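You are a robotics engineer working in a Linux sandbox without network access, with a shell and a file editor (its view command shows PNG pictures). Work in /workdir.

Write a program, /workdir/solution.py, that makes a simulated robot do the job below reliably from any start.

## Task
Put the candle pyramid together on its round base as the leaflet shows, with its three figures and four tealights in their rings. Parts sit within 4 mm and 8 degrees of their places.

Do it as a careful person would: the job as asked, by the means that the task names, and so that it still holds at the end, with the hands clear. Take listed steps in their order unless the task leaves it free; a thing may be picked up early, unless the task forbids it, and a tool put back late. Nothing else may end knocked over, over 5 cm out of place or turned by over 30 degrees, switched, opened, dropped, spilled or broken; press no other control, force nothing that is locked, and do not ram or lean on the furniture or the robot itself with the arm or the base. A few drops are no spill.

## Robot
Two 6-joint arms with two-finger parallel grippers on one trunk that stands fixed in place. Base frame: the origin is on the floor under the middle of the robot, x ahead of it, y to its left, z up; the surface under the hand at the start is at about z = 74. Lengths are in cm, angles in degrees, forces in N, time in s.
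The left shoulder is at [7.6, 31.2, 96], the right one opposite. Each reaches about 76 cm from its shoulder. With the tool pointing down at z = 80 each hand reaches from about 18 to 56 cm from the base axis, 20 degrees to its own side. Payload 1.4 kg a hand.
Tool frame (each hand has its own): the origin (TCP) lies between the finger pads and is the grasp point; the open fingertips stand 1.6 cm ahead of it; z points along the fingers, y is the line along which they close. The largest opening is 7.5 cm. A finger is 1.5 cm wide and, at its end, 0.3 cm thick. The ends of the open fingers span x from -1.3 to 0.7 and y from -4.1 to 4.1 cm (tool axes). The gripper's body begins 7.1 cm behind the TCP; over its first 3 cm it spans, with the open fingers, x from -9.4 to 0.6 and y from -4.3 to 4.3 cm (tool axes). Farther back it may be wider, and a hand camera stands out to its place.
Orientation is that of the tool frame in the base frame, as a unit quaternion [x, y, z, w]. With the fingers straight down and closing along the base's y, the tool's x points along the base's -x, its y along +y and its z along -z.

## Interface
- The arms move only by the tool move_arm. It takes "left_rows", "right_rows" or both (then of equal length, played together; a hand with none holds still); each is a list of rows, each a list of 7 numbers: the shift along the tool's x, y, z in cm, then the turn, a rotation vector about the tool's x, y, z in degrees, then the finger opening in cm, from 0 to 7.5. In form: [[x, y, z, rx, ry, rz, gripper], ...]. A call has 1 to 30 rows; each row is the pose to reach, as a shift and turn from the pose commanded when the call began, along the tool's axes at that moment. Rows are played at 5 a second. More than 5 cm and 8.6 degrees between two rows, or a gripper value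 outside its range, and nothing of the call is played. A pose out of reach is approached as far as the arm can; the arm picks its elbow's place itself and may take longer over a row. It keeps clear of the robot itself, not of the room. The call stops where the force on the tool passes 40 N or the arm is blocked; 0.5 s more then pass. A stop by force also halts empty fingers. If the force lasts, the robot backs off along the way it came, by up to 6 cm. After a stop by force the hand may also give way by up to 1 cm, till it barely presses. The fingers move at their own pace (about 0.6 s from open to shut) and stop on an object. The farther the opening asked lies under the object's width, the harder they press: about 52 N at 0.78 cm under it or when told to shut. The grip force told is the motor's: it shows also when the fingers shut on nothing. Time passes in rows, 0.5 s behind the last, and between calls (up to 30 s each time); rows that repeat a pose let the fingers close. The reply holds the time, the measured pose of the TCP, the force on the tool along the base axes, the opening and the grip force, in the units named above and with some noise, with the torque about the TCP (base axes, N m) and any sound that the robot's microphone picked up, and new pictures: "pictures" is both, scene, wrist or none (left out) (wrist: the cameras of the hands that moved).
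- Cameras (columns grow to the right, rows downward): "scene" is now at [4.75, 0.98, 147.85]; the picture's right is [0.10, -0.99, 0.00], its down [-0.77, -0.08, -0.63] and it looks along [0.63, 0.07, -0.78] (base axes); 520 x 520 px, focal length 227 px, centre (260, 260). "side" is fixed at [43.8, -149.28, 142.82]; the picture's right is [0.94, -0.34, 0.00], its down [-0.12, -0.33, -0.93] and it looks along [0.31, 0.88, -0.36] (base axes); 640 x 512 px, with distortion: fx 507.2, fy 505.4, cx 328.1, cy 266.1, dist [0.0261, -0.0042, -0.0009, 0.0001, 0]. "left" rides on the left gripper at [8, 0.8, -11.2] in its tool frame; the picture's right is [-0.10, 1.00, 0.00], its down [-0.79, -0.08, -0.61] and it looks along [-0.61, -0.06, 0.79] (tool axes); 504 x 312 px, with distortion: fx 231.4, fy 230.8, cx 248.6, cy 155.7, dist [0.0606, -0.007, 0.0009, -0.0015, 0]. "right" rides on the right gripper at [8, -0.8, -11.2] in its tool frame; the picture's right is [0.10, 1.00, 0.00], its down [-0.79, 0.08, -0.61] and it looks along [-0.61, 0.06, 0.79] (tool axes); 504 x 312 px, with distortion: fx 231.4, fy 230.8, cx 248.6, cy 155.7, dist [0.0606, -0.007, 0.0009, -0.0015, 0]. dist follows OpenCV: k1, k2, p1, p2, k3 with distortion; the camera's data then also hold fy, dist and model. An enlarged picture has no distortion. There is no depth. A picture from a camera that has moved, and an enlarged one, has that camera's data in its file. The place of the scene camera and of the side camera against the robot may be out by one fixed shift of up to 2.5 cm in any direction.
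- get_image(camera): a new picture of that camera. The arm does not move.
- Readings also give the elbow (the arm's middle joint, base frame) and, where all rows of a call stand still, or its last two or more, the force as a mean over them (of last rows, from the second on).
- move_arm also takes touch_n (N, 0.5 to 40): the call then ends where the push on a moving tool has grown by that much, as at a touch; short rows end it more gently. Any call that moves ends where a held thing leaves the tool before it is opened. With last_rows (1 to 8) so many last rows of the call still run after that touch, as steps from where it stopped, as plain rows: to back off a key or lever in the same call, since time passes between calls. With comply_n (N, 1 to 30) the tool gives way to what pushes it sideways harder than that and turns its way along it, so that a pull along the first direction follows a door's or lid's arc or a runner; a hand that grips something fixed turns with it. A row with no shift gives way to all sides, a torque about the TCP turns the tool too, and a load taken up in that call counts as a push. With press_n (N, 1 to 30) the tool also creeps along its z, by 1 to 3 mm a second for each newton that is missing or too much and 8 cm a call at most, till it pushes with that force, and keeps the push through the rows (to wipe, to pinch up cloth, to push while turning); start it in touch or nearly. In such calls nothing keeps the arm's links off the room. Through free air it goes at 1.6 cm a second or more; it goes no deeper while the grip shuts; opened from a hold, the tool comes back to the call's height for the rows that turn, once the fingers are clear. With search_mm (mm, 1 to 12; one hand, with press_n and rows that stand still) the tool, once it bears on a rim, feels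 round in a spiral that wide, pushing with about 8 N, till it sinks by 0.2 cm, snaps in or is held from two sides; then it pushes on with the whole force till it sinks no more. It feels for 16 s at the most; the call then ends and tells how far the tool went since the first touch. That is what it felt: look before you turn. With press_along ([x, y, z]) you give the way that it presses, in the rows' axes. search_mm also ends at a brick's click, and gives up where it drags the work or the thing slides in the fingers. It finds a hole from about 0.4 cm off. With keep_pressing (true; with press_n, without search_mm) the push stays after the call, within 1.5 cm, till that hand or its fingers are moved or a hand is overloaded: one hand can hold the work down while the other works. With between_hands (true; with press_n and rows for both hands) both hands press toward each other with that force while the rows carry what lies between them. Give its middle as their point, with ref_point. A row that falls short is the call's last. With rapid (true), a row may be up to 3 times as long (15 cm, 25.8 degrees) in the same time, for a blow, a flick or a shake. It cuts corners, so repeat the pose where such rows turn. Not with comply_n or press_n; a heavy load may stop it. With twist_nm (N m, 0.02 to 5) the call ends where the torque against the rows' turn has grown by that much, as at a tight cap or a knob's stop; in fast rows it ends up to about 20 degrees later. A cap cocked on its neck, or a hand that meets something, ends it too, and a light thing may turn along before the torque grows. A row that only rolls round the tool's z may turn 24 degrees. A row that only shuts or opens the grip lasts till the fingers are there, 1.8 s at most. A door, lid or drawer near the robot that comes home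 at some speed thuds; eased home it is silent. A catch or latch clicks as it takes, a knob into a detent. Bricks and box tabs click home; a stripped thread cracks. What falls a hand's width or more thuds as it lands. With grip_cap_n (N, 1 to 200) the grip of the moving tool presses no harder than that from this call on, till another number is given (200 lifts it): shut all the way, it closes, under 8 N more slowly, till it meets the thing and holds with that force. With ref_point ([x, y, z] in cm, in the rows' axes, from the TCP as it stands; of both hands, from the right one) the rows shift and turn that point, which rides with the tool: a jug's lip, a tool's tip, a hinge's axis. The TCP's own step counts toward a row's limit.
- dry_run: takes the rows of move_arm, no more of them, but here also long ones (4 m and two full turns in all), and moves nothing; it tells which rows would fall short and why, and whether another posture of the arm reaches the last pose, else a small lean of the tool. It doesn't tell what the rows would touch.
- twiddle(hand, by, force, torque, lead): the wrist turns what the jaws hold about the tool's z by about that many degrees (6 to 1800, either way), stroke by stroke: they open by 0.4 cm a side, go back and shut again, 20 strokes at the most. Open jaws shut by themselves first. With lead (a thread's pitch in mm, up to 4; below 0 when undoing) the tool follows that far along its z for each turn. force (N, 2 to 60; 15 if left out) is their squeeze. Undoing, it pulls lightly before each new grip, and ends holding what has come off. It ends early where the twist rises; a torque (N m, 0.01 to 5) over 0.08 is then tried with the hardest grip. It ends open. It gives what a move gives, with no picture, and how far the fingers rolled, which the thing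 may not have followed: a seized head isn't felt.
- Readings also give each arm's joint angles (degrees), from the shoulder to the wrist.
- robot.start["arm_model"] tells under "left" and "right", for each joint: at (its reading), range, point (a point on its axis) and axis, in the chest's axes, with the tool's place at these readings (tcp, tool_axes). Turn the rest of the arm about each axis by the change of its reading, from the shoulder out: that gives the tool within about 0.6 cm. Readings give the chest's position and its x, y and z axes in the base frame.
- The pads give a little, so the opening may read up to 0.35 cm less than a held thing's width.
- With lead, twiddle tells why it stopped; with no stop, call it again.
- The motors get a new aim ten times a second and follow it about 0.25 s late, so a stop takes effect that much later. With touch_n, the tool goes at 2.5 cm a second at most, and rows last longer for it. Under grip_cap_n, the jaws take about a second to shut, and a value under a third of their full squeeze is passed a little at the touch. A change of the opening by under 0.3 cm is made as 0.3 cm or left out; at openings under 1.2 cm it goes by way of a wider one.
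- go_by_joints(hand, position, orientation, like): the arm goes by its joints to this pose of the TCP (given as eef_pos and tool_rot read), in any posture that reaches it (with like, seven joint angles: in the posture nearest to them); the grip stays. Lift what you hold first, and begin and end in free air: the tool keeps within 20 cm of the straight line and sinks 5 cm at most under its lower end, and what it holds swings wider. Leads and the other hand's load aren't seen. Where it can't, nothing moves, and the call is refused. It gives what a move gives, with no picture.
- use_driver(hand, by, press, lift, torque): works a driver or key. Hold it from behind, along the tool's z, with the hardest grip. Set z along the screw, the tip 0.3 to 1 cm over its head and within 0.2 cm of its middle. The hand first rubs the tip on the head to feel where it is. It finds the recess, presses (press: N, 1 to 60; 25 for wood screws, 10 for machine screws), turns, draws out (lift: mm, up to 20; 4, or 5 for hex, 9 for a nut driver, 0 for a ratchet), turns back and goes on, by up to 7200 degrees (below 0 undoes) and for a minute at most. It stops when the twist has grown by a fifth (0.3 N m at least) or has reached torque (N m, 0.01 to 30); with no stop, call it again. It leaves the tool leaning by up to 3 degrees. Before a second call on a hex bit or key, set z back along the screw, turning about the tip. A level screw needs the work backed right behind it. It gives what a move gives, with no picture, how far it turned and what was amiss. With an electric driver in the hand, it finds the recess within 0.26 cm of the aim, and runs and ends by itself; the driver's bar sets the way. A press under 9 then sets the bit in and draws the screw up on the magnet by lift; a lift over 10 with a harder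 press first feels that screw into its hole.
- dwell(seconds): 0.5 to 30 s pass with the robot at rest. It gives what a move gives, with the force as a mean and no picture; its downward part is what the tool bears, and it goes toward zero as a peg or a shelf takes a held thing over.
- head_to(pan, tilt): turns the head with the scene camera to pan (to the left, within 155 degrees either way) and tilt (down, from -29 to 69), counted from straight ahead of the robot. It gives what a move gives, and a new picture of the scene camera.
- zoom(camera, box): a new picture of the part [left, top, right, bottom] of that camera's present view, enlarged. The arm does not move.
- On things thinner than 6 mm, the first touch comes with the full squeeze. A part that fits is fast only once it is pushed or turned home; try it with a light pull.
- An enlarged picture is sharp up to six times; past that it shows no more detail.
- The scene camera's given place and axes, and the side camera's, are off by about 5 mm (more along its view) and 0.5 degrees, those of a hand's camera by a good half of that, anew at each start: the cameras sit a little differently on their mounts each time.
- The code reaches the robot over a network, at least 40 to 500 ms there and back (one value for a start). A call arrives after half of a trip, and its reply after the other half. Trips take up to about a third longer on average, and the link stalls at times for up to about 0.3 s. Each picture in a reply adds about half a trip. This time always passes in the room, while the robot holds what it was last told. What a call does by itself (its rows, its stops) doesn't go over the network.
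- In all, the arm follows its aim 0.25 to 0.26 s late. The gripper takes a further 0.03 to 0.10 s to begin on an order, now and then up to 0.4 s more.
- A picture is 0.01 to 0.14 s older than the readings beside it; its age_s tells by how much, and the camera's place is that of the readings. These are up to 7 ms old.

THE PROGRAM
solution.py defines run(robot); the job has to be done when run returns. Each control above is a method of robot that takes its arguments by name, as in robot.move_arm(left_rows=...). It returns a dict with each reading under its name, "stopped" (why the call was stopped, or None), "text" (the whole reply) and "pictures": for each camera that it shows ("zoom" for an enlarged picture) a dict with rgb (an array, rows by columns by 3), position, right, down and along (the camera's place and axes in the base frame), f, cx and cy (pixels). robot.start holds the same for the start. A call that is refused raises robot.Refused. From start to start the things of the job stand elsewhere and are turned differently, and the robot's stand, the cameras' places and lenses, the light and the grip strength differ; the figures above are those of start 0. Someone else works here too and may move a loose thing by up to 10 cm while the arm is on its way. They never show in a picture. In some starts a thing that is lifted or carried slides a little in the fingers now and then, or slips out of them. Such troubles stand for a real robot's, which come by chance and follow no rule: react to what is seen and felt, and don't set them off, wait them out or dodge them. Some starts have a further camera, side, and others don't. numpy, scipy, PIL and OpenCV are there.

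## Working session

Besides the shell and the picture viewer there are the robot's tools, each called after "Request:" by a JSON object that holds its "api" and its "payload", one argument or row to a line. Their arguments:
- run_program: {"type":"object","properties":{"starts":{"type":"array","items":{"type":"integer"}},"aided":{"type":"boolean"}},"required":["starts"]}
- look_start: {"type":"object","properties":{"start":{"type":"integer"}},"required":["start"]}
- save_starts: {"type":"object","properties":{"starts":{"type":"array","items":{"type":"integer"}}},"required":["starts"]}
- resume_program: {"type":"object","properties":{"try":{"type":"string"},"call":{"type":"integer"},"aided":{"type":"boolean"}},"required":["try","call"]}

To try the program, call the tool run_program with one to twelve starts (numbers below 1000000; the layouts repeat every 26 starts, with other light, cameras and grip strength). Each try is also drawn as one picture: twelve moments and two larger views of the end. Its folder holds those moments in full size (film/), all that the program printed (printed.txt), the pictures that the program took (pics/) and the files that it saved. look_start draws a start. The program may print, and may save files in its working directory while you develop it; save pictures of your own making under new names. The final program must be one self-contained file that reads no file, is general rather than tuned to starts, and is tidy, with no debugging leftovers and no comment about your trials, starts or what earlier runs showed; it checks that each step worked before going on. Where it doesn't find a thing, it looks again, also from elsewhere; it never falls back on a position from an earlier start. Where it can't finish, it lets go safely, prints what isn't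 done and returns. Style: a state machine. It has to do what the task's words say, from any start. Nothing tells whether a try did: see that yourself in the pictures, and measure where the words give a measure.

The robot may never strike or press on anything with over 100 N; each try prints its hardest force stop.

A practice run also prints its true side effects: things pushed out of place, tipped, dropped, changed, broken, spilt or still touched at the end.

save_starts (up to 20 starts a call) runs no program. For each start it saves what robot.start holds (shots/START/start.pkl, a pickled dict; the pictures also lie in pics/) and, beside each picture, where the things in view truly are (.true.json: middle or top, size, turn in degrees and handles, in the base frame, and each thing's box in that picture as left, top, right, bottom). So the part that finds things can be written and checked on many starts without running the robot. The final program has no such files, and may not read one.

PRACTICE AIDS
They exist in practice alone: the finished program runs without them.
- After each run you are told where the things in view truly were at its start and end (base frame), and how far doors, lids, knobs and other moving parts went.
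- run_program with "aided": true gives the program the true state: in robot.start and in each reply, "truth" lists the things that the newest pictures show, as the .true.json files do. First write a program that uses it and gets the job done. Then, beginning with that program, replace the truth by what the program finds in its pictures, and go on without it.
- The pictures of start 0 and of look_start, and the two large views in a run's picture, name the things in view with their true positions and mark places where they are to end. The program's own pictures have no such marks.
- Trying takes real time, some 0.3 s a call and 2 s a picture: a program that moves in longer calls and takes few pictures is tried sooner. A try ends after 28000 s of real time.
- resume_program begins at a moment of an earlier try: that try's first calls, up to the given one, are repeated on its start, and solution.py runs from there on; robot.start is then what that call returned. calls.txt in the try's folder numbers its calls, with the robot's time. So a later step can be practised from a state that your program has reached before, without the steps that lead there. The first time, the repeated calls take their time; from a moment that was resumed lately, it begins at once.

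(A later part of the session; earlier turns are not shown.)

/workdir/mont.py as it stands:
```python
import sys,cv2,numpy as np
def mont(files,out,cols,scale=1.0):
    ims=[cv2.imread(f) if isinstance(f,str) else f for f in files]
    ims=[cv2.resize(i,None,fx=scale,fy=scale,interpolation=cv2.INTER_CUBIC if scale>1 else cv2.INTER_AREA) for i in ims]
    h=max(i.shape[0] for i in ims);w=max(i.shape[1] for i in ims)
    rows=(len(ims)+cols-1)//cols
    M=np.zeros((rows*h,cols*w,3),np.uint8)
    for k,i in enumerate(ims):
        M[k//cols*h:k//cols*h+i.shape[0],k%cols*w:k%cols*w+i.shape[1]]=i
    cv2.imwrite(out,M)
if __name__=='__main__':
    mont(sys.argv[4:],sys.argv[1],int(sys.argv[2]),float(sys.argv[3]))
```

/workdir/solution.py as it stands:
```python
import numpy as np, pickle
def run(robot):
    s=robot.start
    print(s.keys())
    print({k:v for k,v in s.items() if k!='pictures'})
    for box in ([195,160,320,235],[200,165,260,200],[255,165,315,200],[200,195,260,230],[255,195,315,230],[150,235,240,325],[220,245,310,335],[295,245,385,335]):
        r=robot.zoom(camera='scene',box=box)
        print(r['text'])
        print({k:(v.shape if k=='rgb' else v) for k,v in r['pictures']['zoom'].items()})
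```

View /workdir/tmp/a.png

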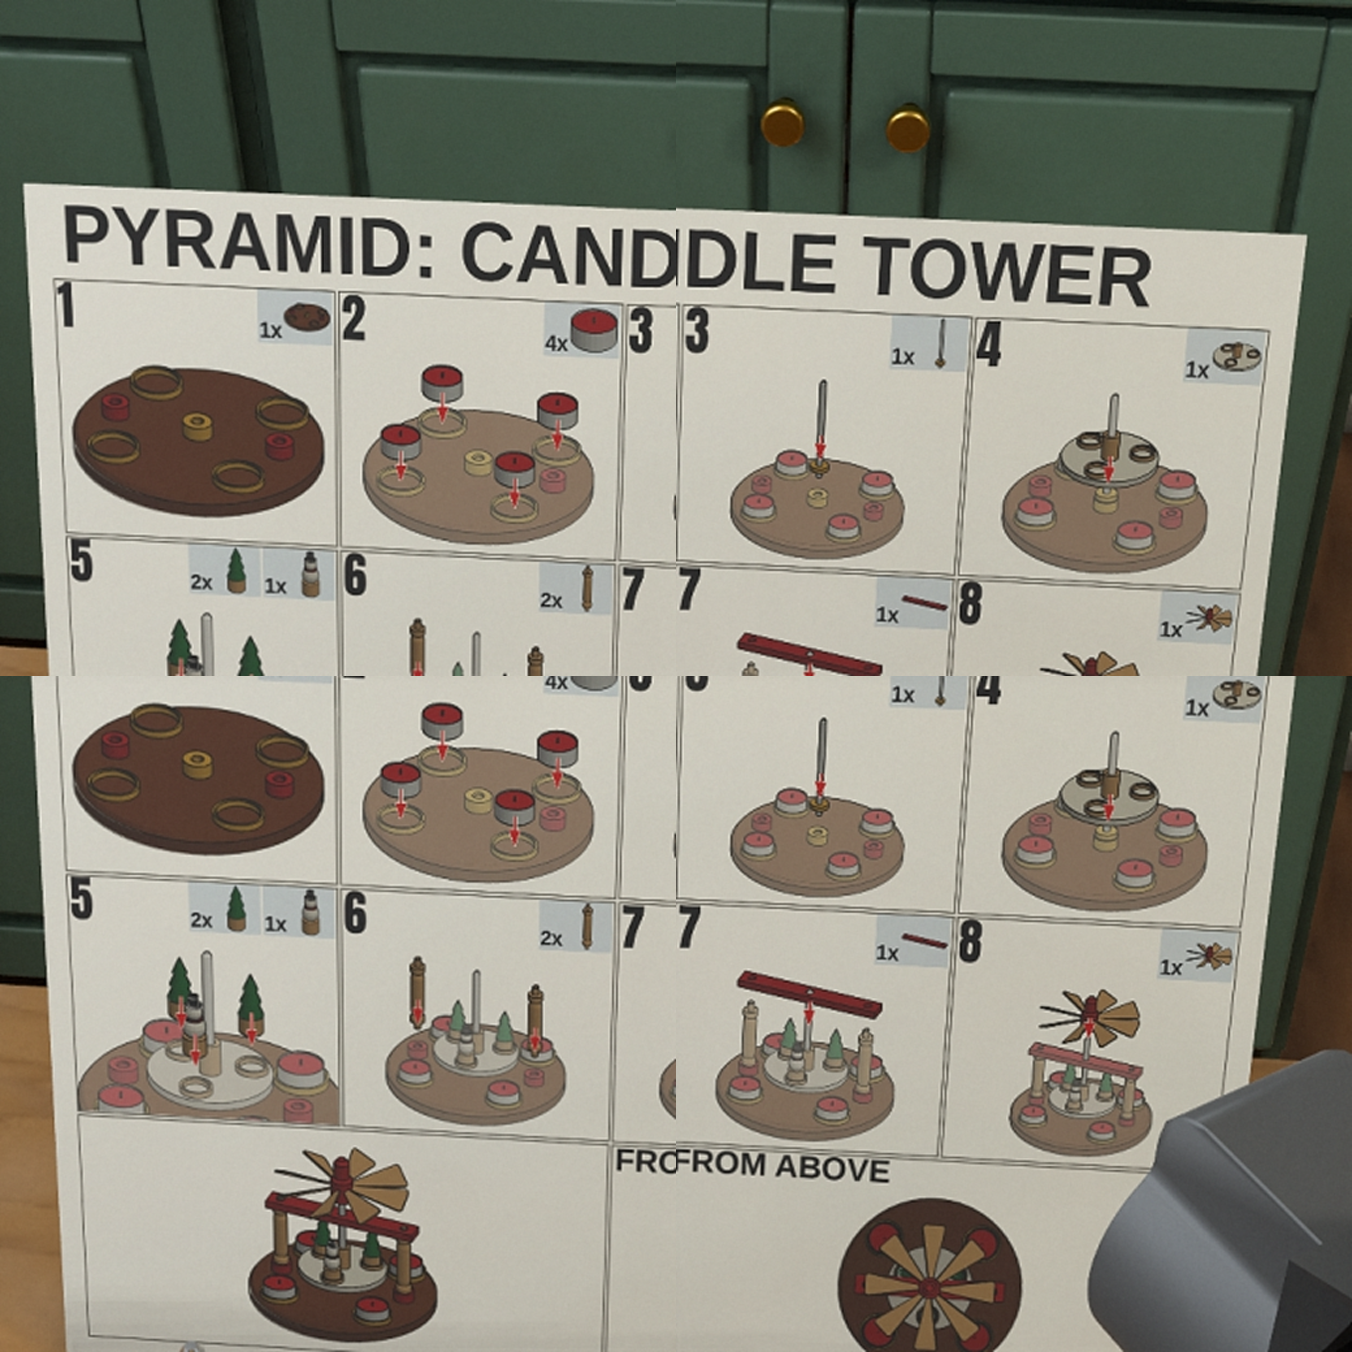

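View /workdir/tmp/b.png

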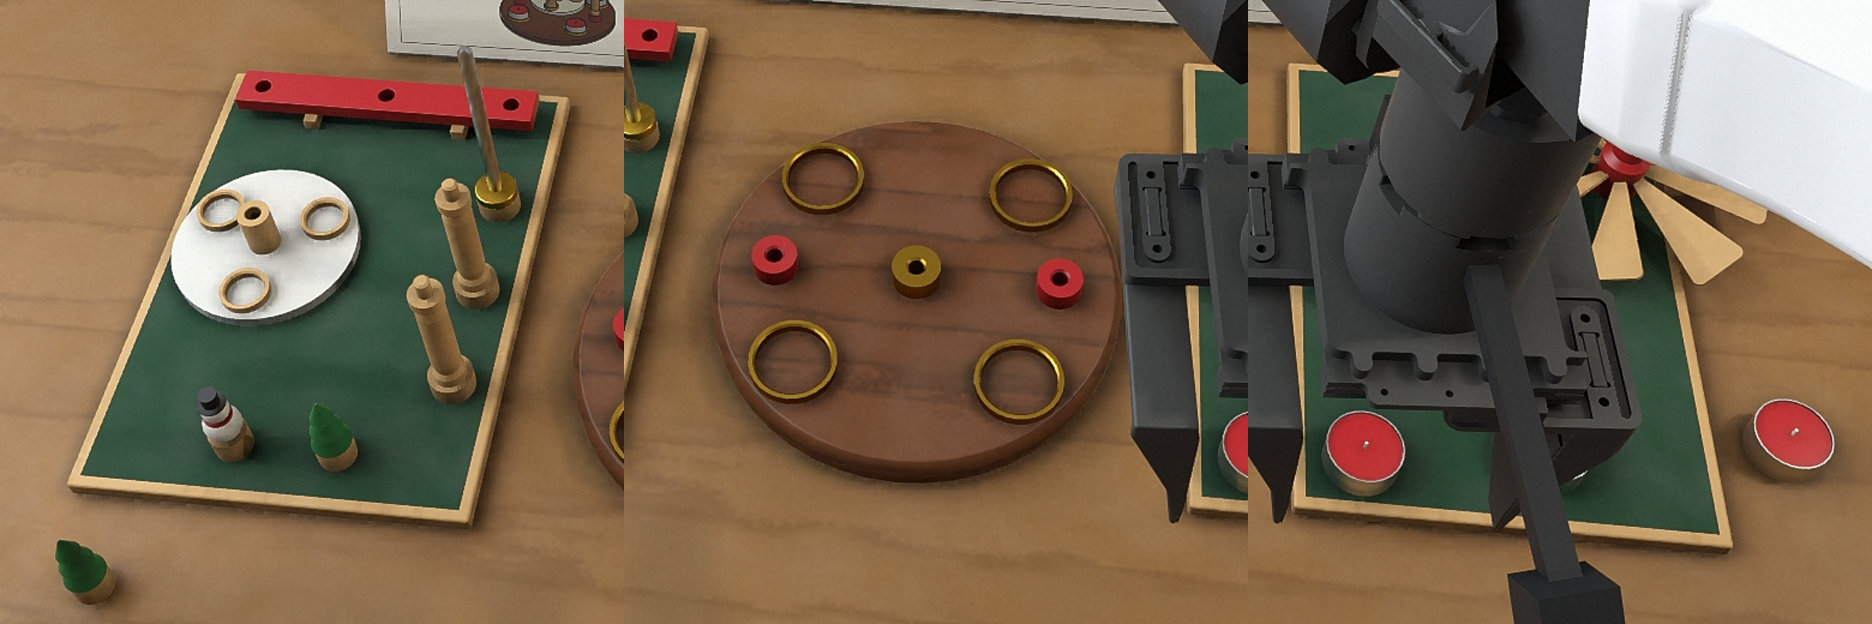

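```bash
cd /workdir; cat > tmp/ls.py <<'E'
import pickle,json,glob
for s in range(13):
    d=pickle.load(open(f'shots/{s}/start.pkl','rb'))
    print('==',s,list(d['pictures']),d['left_eef_pos'],d['right_eef_pos'],d['head pan, tilt'],d['chest position'], d['pictures']['scene']['f'],d['pictures']['left']['f'])
    seen={}
    for f in glob.glob(f'shots/{s}/pics/*.true.json'):
        for t in json.load(open(f))['things']:
            seen[(t['name'],tuple(t['centre']))]=t
    print('; '.join(f"{k[0].replace('pyramid ','').replace('turned ','')} {list(k[1])} {t['yaw']:.0f}" + (f" T{t['tilt']}" if t['tilt'] else '') for k,t in sorted(seen.items())))
E
python3 tmp/ls.py; python3 - <<'E'
import cv2,sys
sys.path.insert(0,'/workdir')
from mont import mont
ims=[cv2.imread(f'/workdir/shots/{s}/pics/000_scene.png')[130:400,100:440] for s in range(1,13)]
mont(ims,'/workdir/tmp/a.png',4,1.4)
E
```

```text
== 0 ['scene', 'right', 'left', 'side'] [25.37, 47.44, 95.92] [31.78, -8.74, 96.04] [6.0, 51.0] [0.01, -0.0, 96.02] 226.7 231.4
fan wheel board [54.5, -18.0, 75.2] -90; pillar board [54.5, 32.0, 75.2] -90; spindle [60.0, 24.0, 81.7] -90; red cross beam [66.3, 32.0, 76.2] -90; red tealight [43.0, -10.8, 75.8] -90; red tealight [44.0, -20.0, 75.8] -2; red tealight [46.3, -32.2, 74.8] -39; red tealight [53.7, -10.5, 75.8] -90; round base [51.5, 7.0, 75.5] -90; fir figure [35.5, 39.4, 76.6] -69; fir figure [43.3, 29.0, 77.6] -90; pillar [48.0, 24.0, 79.9] -90; pillar [54.0, 24.0, 79.9] -90; snowman figure [43.3, 34.5, 77.6] -90; white turntable [55.7, 36.5, 76.7] -90; wooden fan wheel [61.5, -25.6, 77.6] -56
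== 1 ['scene', 'right', 'left', 'side'] [25.71, 47.49, 95.94] [31.4, -11.56, 98.52] [4.6, 47.6] [0.01, -0.0, 96.01] 234.4 231.4
fan wheel board [54.5, -18.0, 75.2] -90; pillar board [54.5, 32.0, 75.2] -90; spindle [60.0, 24.0, 81.7] -90; red cross beam [66.3, 32.0, 76.2] -90; red tealight [43.0, -18.0, 75.8] -90; red tealight [46.3, -34.4, 74.8] -27; red tealight [50.0, -10.8, 75.8] -90; red tealight [58.7, -9.7, 75.8] -140; round base [52.8, 7.6, 75.5] -89; fir figure [37.7, 35.1, 76.6] 0; fir figure [48.7, 28.2, 77.6] -27; pillar [48.0, 24.0, 79.9] -90; pillar [54.0, 24.0, 79.9] -90; snowman figure [48.0, 34.5, 77.6] -75; white turntable [55.7, 36.5, 76.7] -90; wooden fan wheel [64.3, -25.8, 77.6] 111
== 2 ['scene', 'right', 'left', 'side'] [23.2, 49.5, 99.47] [31.83, -9.92, 96.06] [7.3, 62.7] [-0.0, 0.01, 96.0] 215.3 231.4
fan wheel board [54.5, -13.0, 75.2] -90; pillar board [54.5, 37.0, 75.2] -90; spindle [60.0, 29.0, 81.7] -90; red cross beam [66.3, 37.0, 76.2] -90; red tealight [38.7, -20.5, 75.4] 32 T19; red tealight [43.0, -13.0, 75.8] -90; red tealight [43.0, -5.8, 75.8] -90; red tealight [50.0, -5.8, 75.8] -90; round base [51.5, 12.0, 75.5] -90; fir figure [47.0, 49.3, 76.6] 2; fir figure [47.6, 43.1, 77.6] 98; pillar [48.0, 29.0, 79.9] -90; pillar [54.0, 29.0, 79.9] -90; snowman figure [50.4, 33.1, 77.6] -1; white turntable [55.7, 41.5, 76.7] -90; wooden fan wheel [59.7, -14.5, 77.6] -90
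== 3 ['scene', 'right', 'left', 'side'] [28.08, 43.4, 95.79] [29.47, -15.76, 99.93] [0.1, 50.4] [-0.0, -0.01, 96.01] 229.1 231.4
fan wheel board [54.5, -28.0, 75.2] -90; pillar board [54.5, 22.0, 75.2] -90; spindle [60.0, 14.0, 81.7] -90; red cross beam [66.3, 22.0, 76.2] -90; red tealight [43.0, -20.8, 75.8] -90; red tealight [43.3, -41.2, 74.8] -180; red tealight [47.2, -30.1, 75.8] 1; red tealight [50.0, -20.8, 75.8] -90; round base [51.5, -3.0, 75.5] -90; fir figure [44.1, 33.7, 76.6] -110; fir figure [52.9, 18.5, 77.6] 39; pillar [48.0, 14.0, 79.9] -90; pillar [54.0, 14.0, 79.9] -90; snowman figure [45.7, 20.6, 77.6] 21; white turntable [55.7, 26.5, 76.7] -90; wooden fan wheel [62.3, -28.8, 77.6] 93
== 4 ['scene', 'right', 'left', 'side'] [27.94, 43.45, 95.88] [27.57, -18.92, 101.55] [-3.4, 52.2] [-0.01, -0.0, 96.0] 240.9 231.4
fan wheel board [54.5, -28.0, 75.2] -90; pillar board [54.2, 20.5, 75.2] -92; spindle [59.5, 12.4, 81.7] -92; red cross beam [66.0, 20.2, 76.2] -92; red tealight [39.3, -37.9, 75.5] -178 T24; red tealight [43.0, -28.0, 75.8] -90; red tealight [43.0, -20.8, 75.8] -90; red tealight [50.0, -20.8, 75.8] -90; round base [51.5, -3.0, 75.5] -90; fir figure [33.4, 22.7, 76.6] 107; fir figure [45.5, 17.6, 77.6] 179; pillar [47.5, 12.7, 79.9] -92; pillar [53.5, 12.5, 79.9] -92; snowman figure [43.5, 21.8, 77.6] -32; white turntable [55.5, 25.0, 76.7] -92; wooden fan wheel [59.7, -29.5, 77.6] -90
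== 5 ['scene', 'right', 'left', 'side'] [31.01, 55.46, 95.12] [30.77, -12.91, 96.06] [10.0, 61.8] [0.02, -0.01, 96.0] 240.1 231.4
fan wheel board [54.5, -18.0, 75.2] -90; pillar board [54.6, 33.0, 75.2] -93; spindle [59.7, 24.7, 81.7] -93; red cross beam [66.4, 32.4, 76.2] -93; red tealight [43.0, -18.0, 75.8] -90; red tealight [43.0, -10.8, 75.8] -90; red tealight [46.4, -29.8, 75.4] 21 T21; red tealight [50.0, -10.8, 75.8] -90; round base [51.5, 7.0, 75.5] -90; fir figure [43.7, 24.9, 77.6] -116; fir figure [49.8, 48.4, 76.6] -172; pillar [47.7, 25.3, 79.9] -93; pillar [53.7, 25.0, 79.9] -93; snowman figure [47.7, 36.3, 77.6] 92; white turntable [56.0, 37.4, 76.7] -93; wooden fan wheel [61.4, -18.1, 77.7] 2 T1
== 6 ['scene', 'right', 'left', 'side'] [26.51, 46.38, 98.59] [30.5, -13.73, 96.07] [1.2, 57.5] [-0.01, 0.01, 96.01] 209.5 231.4
fan wheel board [54.5, -23.0, 75.2] -90; pillar board [54.6, 27.3, 75.2] -92; spindle [59.8, 19.1, 81.7] -92; red cross beam [66.4, 26.9, 76.2] -92; red tealight [43.0, -23.0, 75.8] -90; red tealight [43.0, -15.8, 75.8] -90; red tealight [44.3, -35.3, 75.3] -151 T17; red tealight [50.0, -15.8, 75.8] -90; round base [53.1, 3.2, 75.5] -91; fir figure [39.0, 31.4, 76.6] 10; fir figure [47.3, 25.2, 77.6] -37; pillar [47.8, 19.5, 79.9] -92; pillar [53.8, 19.3, 79.9] -92; snowman figure [43.5, 30.2, 77.6] -92; white turntable [55.9, 31.8, 76.7] -92; wooden fan wheel [59.7, -24.5, 77.6] -90
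== 7 ['scene', 'right', 'left', 'side'] [27.47, 44.35, 95.89] [24.63, -48.22, 97.91] [-1.0, 59.3] [0.01, 0.0, 96.02] 253.5 231.4
fan wheel board [54.5, -28.0, 75.2] -90; pillar board [54.5, 22.0, 75.2] -90; spindle [60.0, 14.0, 81.7] -90; red cross beam [66.3, 22.0, 76.2] -90; red tealight [43.0, -28.0, 75.8] -90; red tealight [43.0, -20.8, 75.8] -90; red tealight [46.2, -35.2, 75.8] -33; red tealight [50.0, -20.8, 75.8] -90; round base [51.5, -3.0, 75.5] -90; fir figure [46.9, 34.5, 76.6] -140; fir figure [47.7, 19.4, 77.6] -106; pillar [48.0, 14.0, 79.9] -90; pillar [54.0, 14.0, 79.9] -90; snowman figure [46.5, 28.8, 77.6] 169; white turntable [55.7, 26.5, 76.7] -90; wooden fan wheel [59.7, -29.5, 77.6] -90
== 8 ['scene', 'right', 'left', 'side'] [26.44, 46.47, 95.94] [25.96, -46.3, 101.57] [5.0, 60.0] [0.01, -0.0, 96.0] 264.0 231.4
pillar board [54.5, 25.9, 75.2] -91; spindle [59.9, 17.8, 81.7] -91; red cross beam [66.3, 25.7, 76.2] -91; red tealight [39.4, -32.0, 75.6] -82 T27; red tealight [43.0, -23.0, 75.8] -90; red tealight [43.0, -15.8, 75.8] -90; red tealight [50.0, -15.8, 75.8] -90; round base [52.4, 2.6, 75.5] -90; fir figure [35.4, 38.8, 76.6] 150; fir figure [50.6, 22.0, 77.6] -30; pillar [47.9, 18.0, 79.9] -91; pillar [53.9, 17.9, 79.9] -91; snowman figure [47.2, 33.0, 77.6] -164; white turntable [55.8, 30.3, 76.7] -91; wooden fan wheel [59.7, -24.5, 77.6] -90
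== 9 ['scene', 'right', 'left', 'side'] [25.26, 47.47, 100.25] [32.31, -9.11, 96.05] [6.4, 46.7] [-0.0, 0.0, 96.0] 260.9 231.4
fan wheel board [54.5, -18.0, 75.2] -90; pillar board [54.5, 32.0, 75.2] -90; spindle [60.0, 24.0, 81.7] -90; red cross beam [66.3, 32.0, 76.2] -90; red tealight [42.0, -32.2, 74.8] -22; red tealight [43.0, -18.0, 75.8] -90; red tealight [43.0, -10.8, 75.8] -90; red tealight [50.0, -10.8, 75.8] -90; round base [53.7, 7.6, 75.5] -90; fir figure [44.4, 25.4, 77.6] 25; fir figure [49.4, 46.1, 76.6] 118; pillar [48.0, 24.0, 79.9] -90; pillar [54.0, 24.0, 79.9] -90; snowman figure [43.6, 29.9, 77.6] -75; white turntable [55.7, 36.5, 76.7] -90; wooden fan wheel [59.7, -19.5, 77.6] -90
== 10 ['scene', 'right', 'left', 'side'] [26.21, 46.23, 95.91] [34.88, -18.57, 96.04] [8.4, 55.3] [0.0, -0.01, 96.0] 212.6 231.4
fan wheel board [54.5, -23.0, 75.2] -90; pillar board [54.5, 27.7, 75.2] -90; spindle [60.0, 19.7, 81.7] -90; red cross beam [66.3, 27.7, 76.2] -90; red tealight [43.0, -23.0, 75.8] -90; red tealight [43.0, -15.8, 75.8] -90; red tealight [49.3, -35.8, 74.8] -79; red tealight [50.0, -15.8, 75.8] -90; round base [51.5, 2.0, 75.5] -90; fir figure [39.6, 43.3, 76.6] -37; fir figure [47.2, 26.5, 77.6] -91; pillar [48.0, 19.7, 79.9] -90; pillar [54.0, 19.7, 79.9] -90; snowman figure [47.2, 34.6, 77.6] 52; white turntable [55.7, 32.2, 76.7] -90; wooden fan wheel [59.7, -24.5, 77.6] -90
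== 11 ['scene', 'right', 'left', 'side'] [27.36, 44.26, 95.8] [24.65, -48.18, 95.87] [3.2, 60.7] [-0.0, 0.0, 95.98] 262.5 231.4
fan wheel board [54.5, -28.0, 75.2] -90; pillar board [54.6, 23.6, 75.2] -93; spindle [59.7, 15.3, 81.7] -93; red cross beam [66.4, 23.1, 76.2] -93; red tealight [43.0, -28.0, 75.8] -90; red tealight [43.0, -20.8, 75.8] -90; red tealight [47.5, -34.9, 75.8] 10; red tealight [50.0, -20.8, 75.8] -90; round base [51.5, -3.0, 75.5] -90; fir figure [40.6, 39.4, 76.6] -127; fir figure [43.3, 21.1, 77.6] -93; pillar [47.7, 15.9, 79.9] -93; pillar [53.7, 15.6, 79.9] -93; snowman figure [43.5, 26.6, 77.6] -93; white turntable [51.7, 23.8, 76.7] -7; wooden fan wheel [59.7, -29.5, 77.6] -90
== 12 ['scene', 'right', 'left', 'side'] [28.05, 43.41, 95.82] [35.17, -17.97, 95.99] [-2.2, 53.4] [0.01, 0.01, 95.99] 202.6 231.4
fan wheel board [54.5, -28.0, 75.2] -90; pillar board [54.5, 22.0, 75.2] -90; spindle [60.0, 14.0, 81.7] -90; red cross beam [66.3, 22.0, 76.2] -90; red tealight [43.0, -28.0, 75.8] -90; red tealight [43.0, -20.8, 75.8] -90; red tealight [43.3, -40.9, 74.8] -124; red tealight [50.0, -20.8, 75.8] -90; round base [53.1, -2.0, 75.5] -86; fir figure [44.5, 38.1, 74.8] 164 T101; fir figure [50.2, 18.5, 77.6] 78; pillar [48.0, 14.0, 79.9] -90; pillar [54.0, 14.0, 79.9] -90; snowman figure [44.2, 16.4, 77.6] 79; white turntable [55.7, 26.5, 76.7] -90; wooden fan wheel [62.6, -27.5, 77.6] -104
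```

View /workdir/tmp/a.png

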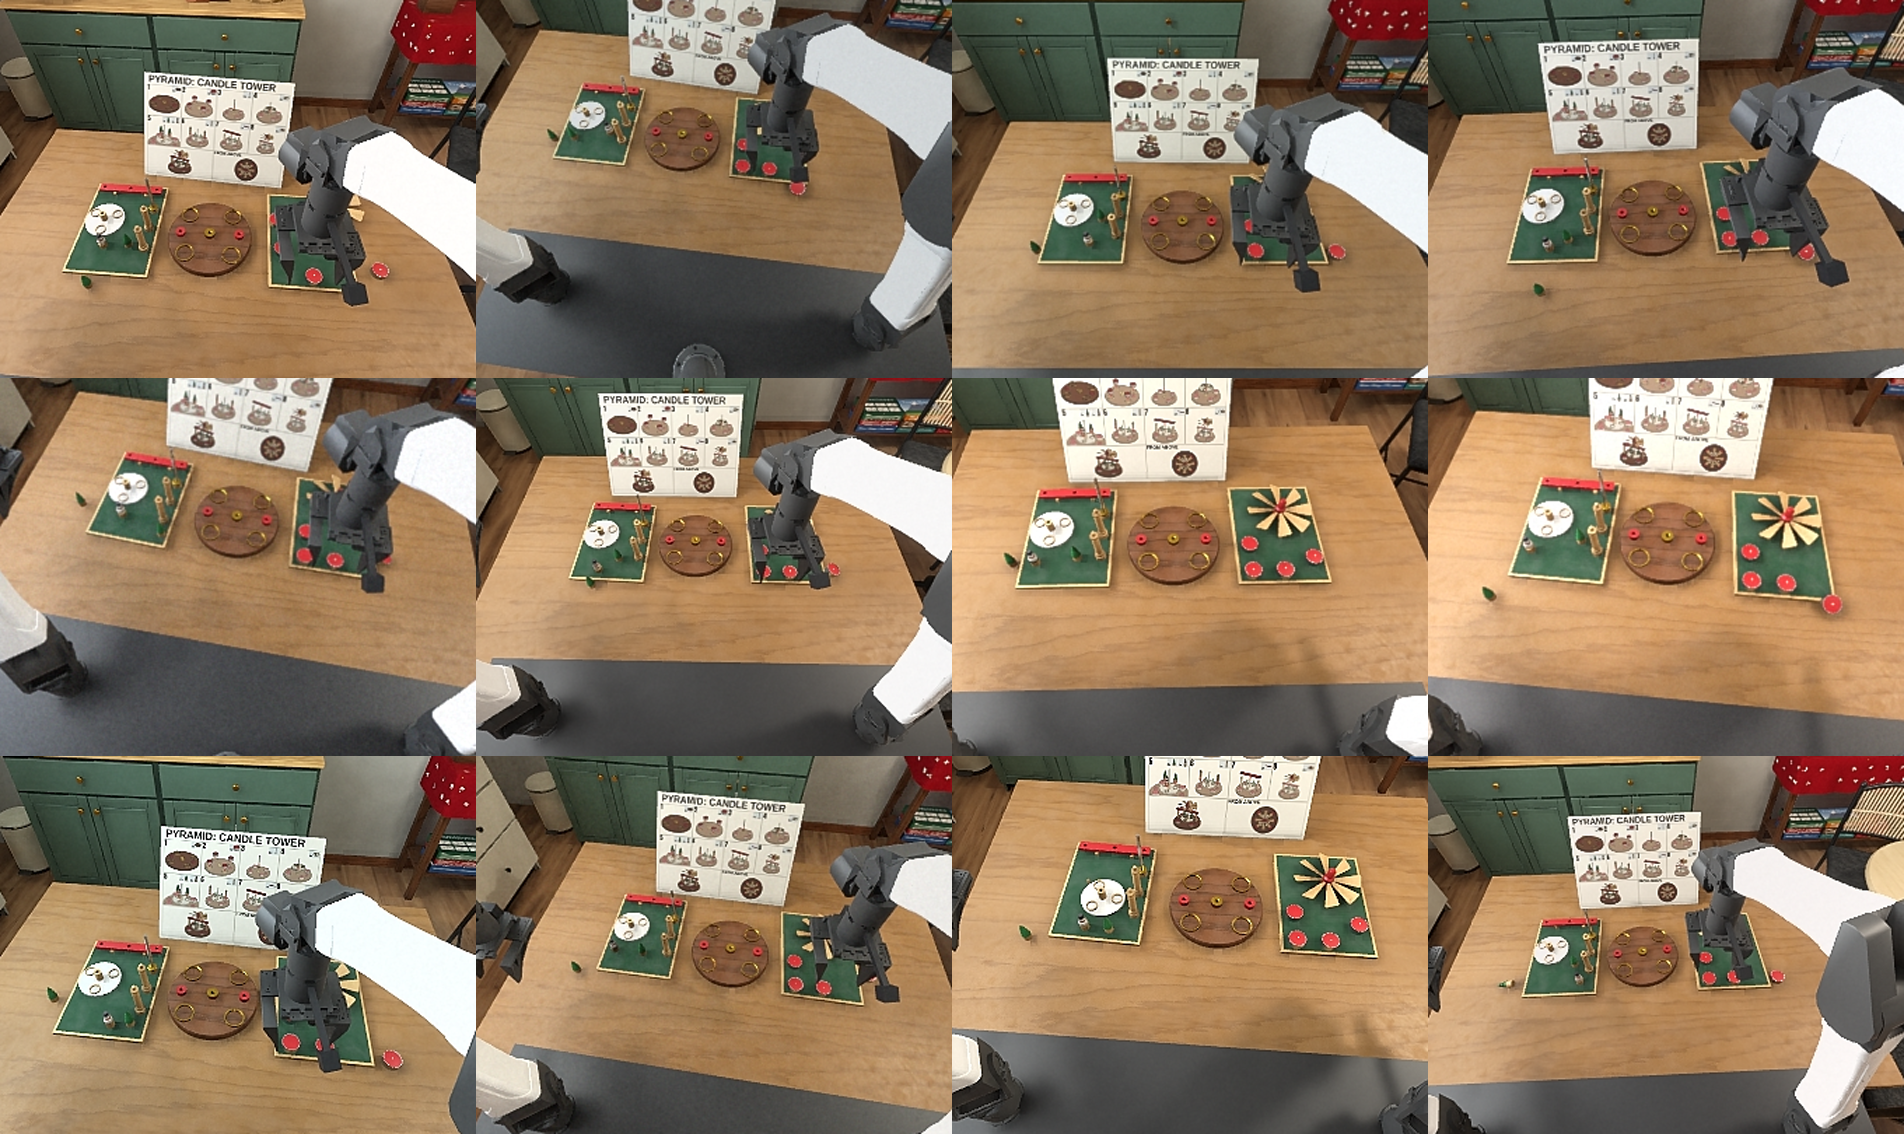

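```bash
cd /workdir; mkdir -p src
cat > tmp/kin.py <<'E'
import numpy as np,pickle
from scipy.spatial.transform import Rotation as Rot
def rot(v):
    a=np.linalg.norm(v)
    if a<1e-12: return np.eye(3)
    x,y,z=v/a;K=np.array([[0,-z,y],[z,0,-x],[-y,x,0]])
    return np.eye(3)+np.sin(a)*K+(1-np.cos(a))*K@K
class Kin:
    def __init__(s,m,chest):
        k=[0,1,3,4,5,6]
        s.at=np.radians(m['at'])[k];s.rng=np.radians(m['range'])[k]
        s.pt=np.array(m['point'])[k]+chest;s.ax=np.array(m['axis'])[k];s.ax/=np.linalg.norm(s.ax,axis=1)[:,None]
        s.tcp=np.array(m['tcp'])+chest;U,_,V=np.linalg.svd(np.array(m['tool_axes']).T);s.R=U@V
    def fk(s,q):
        R=np.eye(3);t=np.zeros(3);P=[];A=[]
        for i in range(6):
            P.append(R@s.pt[i]+t);A.append(R@s.ax[i])
            Q=rot(s.ax[i]*(q[i]-s.at[i]));t=t+R@(s.pt[i]-Q@s.pt[i]);R=R@Q
        p=R@s.tcp+t;P=np.array(P);A=np.array(A)
        return p,R@s.R,np.vstack([np.cross(A,p-P).T,A.T]),P
    def ik(s,p,R,q=None):
        q=s.at.copy() if q is None else q.copy()
        for i in range(60):
            a,B,J,_=s.fk(q)
            e=np.r_[p-a,20*Rot.from_matrix(R@B.T).as_rotvec()];J[3:]*=20
            if np.linalg.norm(e)<.01:break
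            d=np.linalg.solve(J.T@J+.5*np.eye(6),J.T@e);d*=min(1,.4/np.abs(d).max())
            q=np.clip(q+d,s.rng[:,0],s.rng[:,1])
        return q,np.linalg.norm(e)
def tool(psi,th,ph=0):
    return rot(np.array([0,0,np.radians(psi)]))@rot(np.array([np.radians(ph),0,0]))@rot(np.array([0,-np.radians(th),0]))@np.diag([-1.,1,-1])
if __name__=='__main__':
    d=pickle.load(open('/workdir/shots/0/start.pkl','rb'))
    np.set_printoptions(precision=2,suppress=True,linewidth=200)
    K={h:Kin(d['arm_model'][h],np.array([0,0,96.])) for h in('left','right')}
    for s in range(1,4):
        e=pickle.load(open(f'/workdir/shots/{s}/start.pkl','rb'))
        for h in K:
            p,R,_,P=K[h].fk(np.radians(e[h+'_joint angles'])[[0,1,3,4,5,6]]);print(p-e[h+'_eef_pos'])
    print(K['left'].fk(np.radians([0,0,90,0,90,0])))
    for name,h,p in(('beam','left',[66.3,32,77]),('beam','left',[66.3,22,77]),('base-3','left',[51.5,-3,86]),('base12','left',[51.5,12,86]),('base12','right',[51.5,12,92]),('ring','right',[58,8,78]),('ring','left',[58,8,78])):
        print(name,h,p)
        for th in range(-60,70,10):
            print('%4d'%th,''.join('#' if K[h].ik(np.array(p,float),tool(psi,th))[1]<.05 else '.' for psi in range(-180,180,10)))
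E
python3 tmp/kin.py
```

```text
[-0.08  0.    0.  ]
[ 0.03  0.03 -0.  ]
[-0.01  0.01 -0.02]
[-0.01 -0.02 -0.02]
[-0.02 -0.01 -0.04]
[0.   0.04 0.04]
(array([ 56.53,  30.  , 123.99]), array([[-0., -0.,  1.],
       [ 0.,  1.,  0.],
       [-1.,  0., -0.]]), array([[  0.  ,  27.99,   1.59,  -4.4 ,   0.  ,   0.  ],
       [-50.53,   0.  ,   0.  ,  -0.  ,  16.64,  -4.41],
       [  0.  , -48.52, -48.53, -24.03,  -0.  ,  -0.  ],
       [  0.  ,  -0.  ,  -0.  ,  -0.  ,   0.  ,  -1.  ],
       [  0.  ,   1.  ,   1.  ,   1.  ,   0.  ,  -0.  ],
       [ -1.  ,   0.  ,  -0.  ,   0.  ,   1.  ,   0.  ]]), array([[  6.  ,  30.  ,  91.91],
       [  8.01,  30.  ,  96.  ],
       [  8.  ,  30.  , 122.4 ],
       [ 32.5 ,  30.  , 128.39],
       [ 39.89,  30.  , 132.35],
       [ 43.43,  30.  , 128.4 ]]))
beam left [66.3, 32, 77]
 -60 ....................................
 -50 ......#.............................
 -40 ......#.......................#.....
 -30 ......#.............................
 -20 ....................................
 -10 ....................................
   0 ....................................
  10 ....................................
  20 ....................................
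  30 ...............#######..............
  40 .............###########............
  50 ............#############...........
  60 ............#############...........
beam left [66.3, 22, 77]
 -60 ....................................
 -50 .....#.......................#......
 -40 .....#..............................
 -30 ....................................
 -20 ....................................
 -10 ....................................
   0 ....................................
  10 ....................................
  20 ....................................
  30 ...............#####................
  40 .............##########.............
  50 ............############............
  60 ...........#############............
base-3 left [51.5, -3, 86]
 -60 ...#......................#.........
 -50 ..##......................#.........
 -40 ..##......................#.........
 -30 ..##......................##........
 -20 ..##......................#.........
 -10 ..#.................................
   0 ....................................
  10 ....................................
  20 ....................................
  30 .........############...............
  40 ........##############..............
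  50 ........##############..............
  60 ........##############..............
base12 left [51.5, 12, 86]
 -60 ....###...................###.......
 -50 ....###...................###.......
 -40 ....###..................####.......
 -30 ....####.................####.......
 -20 ....####.................####.......
 -10 ....#####...............#####.......
   0 ....#######...........#######.......
  10 ....########################........
  20 .....######################.........
  30 .......###################..........
  40 .......###################..........
  50 ........#################...........
  60 ........#################...........
base12 right [51.5, 12, 92]
 -60 ....................................
 -50 ..........#.........................
 -40 ....................................
 -30 ....................................
 -20 ....................................
 -10 ....................................
   0 ....................................
  10 ....................................
  20 ....................................
  30 ....................................
  40 .....................####...........
  50 ..................#########.........
  60 .................###########........
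ring right [58, 8, 78]
 -60 ....................................
 -50 ....................................
 -40 ....................................
 -30 ....................................
 -20 ....................................
 -10 ....................................
   0 ....................................
  10 ....................................
  20 ....................................
  30 ....................................
  40 ...................######...........
  50 ..................#########.........
  60 .................###########........
ring left [58, 8, 78]
 -60 ....#......................#........
 -50 ....#......................##.......
 -40 ....#......................##.......
 -30 ....#......................##.......
 -20 ....#......................##.......
 -10 ....#.......................#.......
   0 ....................................
  10 ....................................
  20 ............########................
  30 ..........#############.............
  40 .........##############.............
  50 .........###############............
  60 .........###############............
```

```bash
cd /workdir; sed -n '1,/^if __name__/p' tmp/kin.py | head -n -1 > tmp/base.py; cat >> tmp/base.py <<'E'
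import time,os
np.set_printoptions(precision=2,suppress=True,linewidth=200)
LOG=[]
def keep(tag,r):
    LOG.append((tag,r)); return r
def dump():
    pickle.dump(LOG,open('log.pkl','wb'))
class Arm:
    def __init__(s,robot,h):
        s.r=robot;s.h=h;s.take(robot.start);s.cp,s.cR=s.p.copy(),s.R.copy();s.g=7.5
        s.k=Kin(robot.start['arm_model'][h],np.array([0,0,96.]))
    def take(s,r):
        s.last=r;s.p=np.array(r[s.h+'_eef_pos']);s.R=Rot.from_quat(r[s.h+'_tool_rot']).as_matrix();s.q=np.radians(r[s.h+'_joint angles'])[[0,1,3,4,5,6]]
        return r
    def go(s,p,R=None,g=None,step=3,hold=0,**kw):
        R=s.cR if R is None else R;s.g=s.g if g is None else g
        d=s.cR.T@(np.array(p,float)-s.cp);w=np.degrees(Rot.from_matrix(s.cR.T@R).as_rotvec())
        n=int(min(30-hold,max(1,np.ceil(np.linalg.norm(d)/step),np.ceil(np.linalg.norm(w)/7))))
        rows=[[*map(float,d*min(i,n)/n),*map(float,w*min(i,n)/n),s.g] for i in range(1,n+1+hold)]
        r=s.take(s.r.move_arm(**{s.h+'_rows':rows},**kw));s.cp,s.cR=np.array(p,float),R
        if r['stopped']:print('STOP',r['stopped'])
        return r
    def err(s):
        return np.r_[s.p-s.cp,np.degrees(Rot.from_matrix(s.R@s.cR.T).as_rotvec())]
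E
cat tmp/base.py > solution.py; cat >> solution.py <<'E'
def run(robot):
    print(os.getcwd(), os.listdir('.'))
    L,R=Arm(robot,'left'),Arm(robot,'right')
    R.go([25,-45,98],tool(-35,0));print(R.err())
    keep('head',robot.head_to(pan=8,tilt=56))
    for box in ([140,200,230,290],[215,215,305,305],[290,205,390,305]):
        keep('sz',robot.zoom(camera='scene',box=box))
    for p,psi,th in (([42,12,92],-20,0),([46,9,86],-20,20),([51.5,7,84],-25,30),([51.5,7,84],-60,30),([51.5,7,84],10,30),([51.5,7,83],-25,45),([44,7,90],-60,0)):
        r=keep('view',L.go(p,tool(psi,th),pictures='wrist'));print(p,L.err(),r['left_force'],r['clock'])
    print(r['text'])
    r=keep('z',robot.zoom(camera='left',box=[150,80,350,200]));print(r['text'],{k:(v.shape if k=='rgb' else v) for k,v in r['pictures']['zoom'].items()})
    r=keep('z',robot.zoom(camera='left',box=[150,40,350,240]));print(r['text'],{k:(v.shape if k=='rgb' else v) for k,v in r['pictures']['zoom'].items()})
    L.go([51.5,7,84],tool(-25,30));print(L.err())
    for ax in range(3):
        for sg in (1,-1):
            for i in range(6):
                d=np.zeros(3);d[ax]=.1*sg
                r=L.go(L.cp+d);print(ax,sg,L.p,L.err(),r['left_force'],r['clock'])
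    r=L.take(robot.dwell(seconds=3));print(L.err())
    dump()
E
```

```text
(no output)
```

Request:
{"api": "run_program", "payload": {
  "starts": [0],
  "aided": true
}}

```text
start 0: the program ran to its end; ended at 55 s after 52 calls; force stops 0; side effects: none; picture: runs/003_start0/film.png
truly, at the start (base frame, cm): round pyramid base middle [51.5, 7.0, 75.5], turned -90.0 degrees; pyramid spindle middle [60.0, 24.0, 81.7], turned -90.0 degrees; turned pyramid pillar middle [54.0, 24.0, 79.9], turned -90.0 degrees; turned pyramid pillar middle [48.0, 24.0, 79.9], turned -90.0 degrees; red cross beam middle [66.3, 32.0, 76.2], turned -90.0 degrees; white pyramid turntable middle [55.7, 36.5, 76.7], turned -90.0 degrees; turned snowman figure middle [43.3, 34.5, 77.6], turned -90.0 degrees; turned fir figure middle [35.5, 39.4, 76.6], turned -69.0 degrees; turned fir figure middle [43.3, 29.0, 77.6], turned -90.0 degrees; wooden fan wheel middle [61.5, -25.6, 77.6], turned -56.0 degrees; red pyramid tealight middle [43.0, -10.8, 75.8], turned -90.0 degrees; red pyramid tealight middle [44.0, -20.0, 75.8], turned -2.0 degrees; red pyramid tealight middle [46.3, -32.2, 74.8], turned -39.0 degrees; red pyramid tealight middle [53.7, -10.5, 75.8], turned -90.0 degrees; fan wheel board middle [54.5, -18.0, 75.2], turned -90.0 degrees; pillar board middle [54.5, 32.0, 75.2], turned -90.0 degrees
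truly, at the end (base frame, cm): round pyramid base middle [51.5, 7.0, 75.5], turned -90.0 degrees; pyramid spindle middle [60.0, 24.0, 81.7], turned -90.0 degrees; turned pyramid pillar middle [54.0, 24.0, 79.9], turned -90.0 degrees; turned pyramid pillar middle [48.0, 24.0, 79.9], turned -90.0 degrees; red cross beam middle [66.3, 32.0, 76.2], turned -90.0 degrees; white pyramid turntable middle [55.7, 36.5, 76.7], turned -90.0 degrees; turned snowman figure middle [43.3, 34.5, 77.6], turned -90.0 degrees; turned fir figure middle [35.5, 39.4, 76.6], turned -69.0 degrees; turned fir figure middle [43.3, 29.0, 77.6], turned -90.0 degrees; wooden fan wheel middle [61.5, -25.6, 77.6], turned -56.0 degrees; red pyramid tealight middle [43.0, -10.8, 75.8], turned -90.0 degrees; red pyramid tealight middle [44.0, -20.0, 75.8], turned -2.0 degrees; red pyramid tealight middle [46.3, -32.2, 74.8], turned -39.0 degrees; red pyramid tealight middle [53.7, -10.5, 75.8], turned -90.0 degrees; pillar board middle [54.5, 32.0, 75.2], turned -90.0 degrees; fan wheel board middle [54.5, -18.0, 75.2], turned -90.0 degrees
4  6.79 84.19] [ 0.04 -0.21  0.19 -0.3  -0.11 -0.31] [1.6, -1.0, 0.6] 28.5
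0 -1 [51.79  6.72 84.11] [-0.01 -0.28  0.11 -0.25 -0.01 -0.43] [8.3, -3.4, -0.9] 29.4
0 -1 [51.71  6.84 83.97] [ 0.01 -0.16 -0.03 -0.17  0.34 -0.42] [3.2, -1.0, -0.5] 30.2
0 -1 [51.43  6.83 83.73] [-0.17 -0.17 -0.27 -0.02  0.53 -0.41] [-5.6, 2.1, 0.4] 31.0
0 -1 [51.47  6.92 83.75] [-0.03 -0.08 -0.25 -0.01  0.56 -0.38] [1.8, 0.4, -1.0] 31.8
1 1 [51.3   7.03 83.7 ] [-0.2  -0.07 -0.3   0.01  0.67 -0.39] [3.8, -2.2, -0.4] 32.6
1 1 [51.29  7.09 83.64] [-0.21 -0.11 -0.36  0.04  0.78 -0.39] [2.4, -1.5, -0.5] 33.4
1 1 [51.28  7.21 83.64] [-0.22 -0.09 -0.36  0.12  0.76 -0.26] [2.4, -2.2, -0.7] 34.2
1 1 [51.22  7.36 83.6 ] [-0.28 -0.04 -0.4   0.22  0.74 -0.23] [3.4, -1.5, -0.4] 35.0
1 1 [51.32  7.51 83.59] [-0.18  0.01 -0.41  0.2   0.77 -0.1 ] [2.3, -1.0, -0.1] 35.8
1 1 [51.27  7.58 83.6 ] [-0.23 -0.02 -0.4   0.17  0.64 -0.11] [2.2, -1.4, -0.5] 36.6
1 -1 [51.25  7.55 83.59] [-0.25  0.05 -0.41  0.2   0.77 -0.1 ] [2.1, -0.3, -0.8] 37.4
1 -1 [51.18  7.37 83.6 ] [-0.32 -0.03 -0.4   0.22  0.74 -0.23] [1.9, 0.9, -1.1] 38.2
1 -1 [51.2   7.44 83.59] [-0.3   0.14 -0.41  0.23  0.77 -0.2 ] [-3.3, 1.0, -0.3] 39.0
1 -1 [51.17  7.36 83.64] [-0.33  0.16 -0.36  0.2   0.63 -0.22] [0.2, 0.3, -1.6] 39.8
1 -1 [51.33  7.26 83.77] [-0.17  0.16 -0.23  0.04  0.41 -0.26] [-6.8, 3.9, -0.9] 40.6
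1 -1 [51.35  7.24 83.82] [-0.15  0.24 -0.18  0.04  0.41 -0.26] [-1.6, 1.5, -0.6] 41.4
2 1 [51.56  7.12 84.07] [ 0.06  0.12 -0.03 -0.14  0.11 -0.27] [-2.1, 1.4, -0.6] 42.2
2 1 [51.54  7.1  84.07] [ 0.04  0.1  -0.13 -0.14  0.11 -0.27] [-1.4, 1.1, -0.2] 43.0
2 1 [51.51  7.02 84.09] [ 0.01  0.02 -0.21 -0.14  0.11 -0.27] [0.3, 0.1, -0.9] 43.8
2 1 [51.46  7.06 84.11] [-0.04  0.06 -0.29 -0.06  0.32 -0.39] [-6.6, 3.4, -0.8] 44.6
2 1 [51.44  7.09 84.16] [-0.06  0.09 -0.34 -0.06  0.32 -0.39] [-0.2, 0.3, -1.9] 45.4
2 1 [51.55  7.17 84.35] [ 0.05  0.17 -0.25 -0.15  0.22 -0.17] [6.8, -4.3, -2.1] 46.2
2 -1 [51.5   7.05 84.3 ] [ 0.    0.05 -0.2  -0.09  0.32 -0.28] [-0.1, -0.1, -0.7] 47.0
2 -1 [51.46  7.04 84.28] [-0.04  0.04 -0.12 -0.09  0.32 -0.28] [3.7, -0.6, 1.5] 47.8
2 -1 [51.47  7.05 84.28] [-0.03  0.05 -0.02 -0.09  0.32 -0.28] [1.3, 0.4, -0.6] 48.6
2 -1 [51.4   7.03 84.13] [-0.1   0.03 -0.07 -0.06  0.32 -0.39] [1.1, -2.0, 1.2] 49.4
2 -1 [51.38  6.99 84.13] [-0.12 -0.01  0.03 -0.06  0.32 -0.39] [1.4, -0.4, 0.5] 50.2
2 -1 [51.44  6.99 84.13] [-0.06 -0.01  0.13 -0.09  0.32 -0.28] [-0.8, 0.6, 0.6] 51.0
[-0.05 -0.01  0.14 -0.09  0.32 -0.28]
```

```bash
cd /workdir; head -42 runs/003_start0/printed.txt; ls runs/003_start0 runs/003_start0/pics; P=runs/003_start0/pics; python3 mont.py tmp/a.png 3 1.2 $(ls $P/*_left.png | tail -n +2)  $(ls $P/*zoom.png | tail -n 2);  python3 mont.py tmp/b.png 3 1.2 $(ls $P/*zoom.png | head -n 3)
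```

```text
/workdir/runs/003_start0 ['.link', 'solution.py', 'printed.txt', 'pics']
[-0.18  0.09 -0.14 -0.29  0.21 -0.17]
[42, 12, 92] [ 0.38 -0.03  0.23 -0.17 -0.32 -0.28] [-12.2, 6.1, -3.9] 8.5
[46, 9, 86] [ 0.07  0.24 -0.29  0.    0.46 -0.14] [6.5, -4.8, -0.8] 9.9
[51.5, 7, 84] [-0.11  0.21  0.23  0.02 -0.15  0.26] [-8.1, 3.8, 0.3] 11.1
[51.5, 7, 84] [ 0.03 -0.17  0.29  0.03 -0.27  0.03] [1.7, -1.5, -0.1] 12.8
[51.5, 7, 84] [-0.1   0.05  0.17 -0.08 -0.37 -0.29] [-3.2, 3.6, -0.3] 15.4
[51.5, 7, 83] [-0.24 -0.02 -0.41  0.43  0.34  0.  ] [3.4, -3.0, -0.7] 17.3
[44, 7, 90] [-0.18  0.06  0.26 -0.11 -0.2   0.25] [-4.5, 4.1, -2.5] 19.7
clock: 19.7
left_eef_pos: [43.82, 7.06, 90.26]
left_tool_rot: [0.498, 0.867, 0.0, 0.002]
left_force: [-4.5, 4.1, -2.5]
left_ft_torque: [-0.13, -0.1, -0.07]
left_finger_gap: 7.5
left_grasp_force: 0.1
left_joint angles: [33.7, 52.5, 0.0, 46.3, 81.1, 90.0, -26.0]
left_elbow: [25.11, 17.31, 112.1]
right_eef_pos: [24.82, -44.93, 97.88]
right_tool_rot: [0.302, 0.953, -0.003, 0.0]
right_force: [0.7, 1.8, -1.7]
right_ft_torque: [-0.05, 0.0, -0.06]
right_finger_gap: 7.5
right_grasp_force: 0.1
right_joint angles: [-37.7, 2.5, 0.0, 102.3, 75.1, 90.3, -2.6]
right_elbow: [8.52, -31.91, 122.41]
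left joints allow a turn about the tool's z of: [90.0, -150.0]
chest position: [0.01, -0.0, 96.02]
chest axes: [[1.0, 0.0, 0.0], [0.0, 1.0, 0.0], [0.0, 0.0, 1.0]]
head pan, tilt: [8.1, 56.1]
2.55 times; it has an f, cx and cy of its own {'position': array([ 40.45,  14.34, 101.36]), 'right': array([0.91, 0.42, 0.  ]), 'down': array([ 0.33, -0.72,  0.62]), 'along': array([ 0.26, -0.56, -0.79]), 'f': 589.3, 'cx': 248.0, 'cy': 195.9, 'age_s': 0.02, 'rgb': (313, 504, 3)}
1.58 times; it has an f, cx and cy of its own {'position': array([ 40.46,  14.36, 101.37]), 'right': array([0.91, 0.42, 0.  ]), 'down': array([ 0.33, -0.72,  0.62]), 'along': array([ 0.26, -0.56, -0.79]), 'f': 364.8, 'cx': 249.5, 'cy': 180.4, 'age_s': 0.027, 'rgb': (313, 504, 3)}
[-0.26 -0.17 -0.33  0.14  0.61 -0.49]
0 1 [51.22  6.81 83.64] [-0.38 -0.19 -0.36  0.09  0.74 -0.63] [-8.7, 4.5, -1.2] 22.9
0 1 [51.42  6.81 83.82] [-0.28 -0.19 -0.18 -0.14  0.34 -0.53] [-8.9, 3.5, -1.0] 23.7
0 1 [51.54  6.74 84.  ] [-0.26 -0.26  0.   -0.17  0.2  -0.55] [-1.3, 1.5, -0.9] 24.5
0 1 [51.67  6.82 84.04] [-0.23 -0.18  0.04 -0.28 -0.   -0.32] [-2.8, 0.7, 0.3] 25.3
0 1 [51.88  6.75 84.17] [-0.12 -0.25  0.17 -0.3  -0.11 -0.31] [-2.5, 0.4, -2.6] 26.1
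0 1 [52.04  6.75 84.25] [-0.06 -0.25  0.25 -0.36 -0.21 -0.2 ] [-2.6, 1.4, 0.6] 26.9
0 -1 [52.03  6.78 84.24] [ 0.03 -0.22  0.24 -0.36 -0.21 -0.2 ] [-0.4, -0.3, 0.1] 27.7
0 -1 [51.94  6.79 84.19] [ 0.04 -0.21  0.19 -0.3  -0.11 -0.31] [1.6, -1.0, 0.6] 28.5
0 -1 [51.79  6.72 84.11] [-0.01 -0.28  0.11 -0.25 -0.01 -0.43] [8.3, -3.4, -0.9] 29.4
runs/003_start0:
calls.txt
film
film.png
log.pkl
pics
printed.txt
solution.py

runs/003_start0/pics:
000_left.json
000_left.png
000_right.json
000_right.png
000_scene.json
000_scene.png
000_side.json
000_side.png
002_scene.json
002_scene.png
003_zoom.json
003_zoom.png
004_zoom.json
004_zoom.png
005_zoom.json
005_zoom.png
006_left.json
006_left.png
007_left.json
007_left.png
009_left.json
009_left.png
010_left.json
010_left.png
011_left.json
011_left.png
013_left.json
013_left.png
014_left.json
014_left.png
015_zoom.json
015_zoom.png
016_zoom.json
016_zoom.png
```

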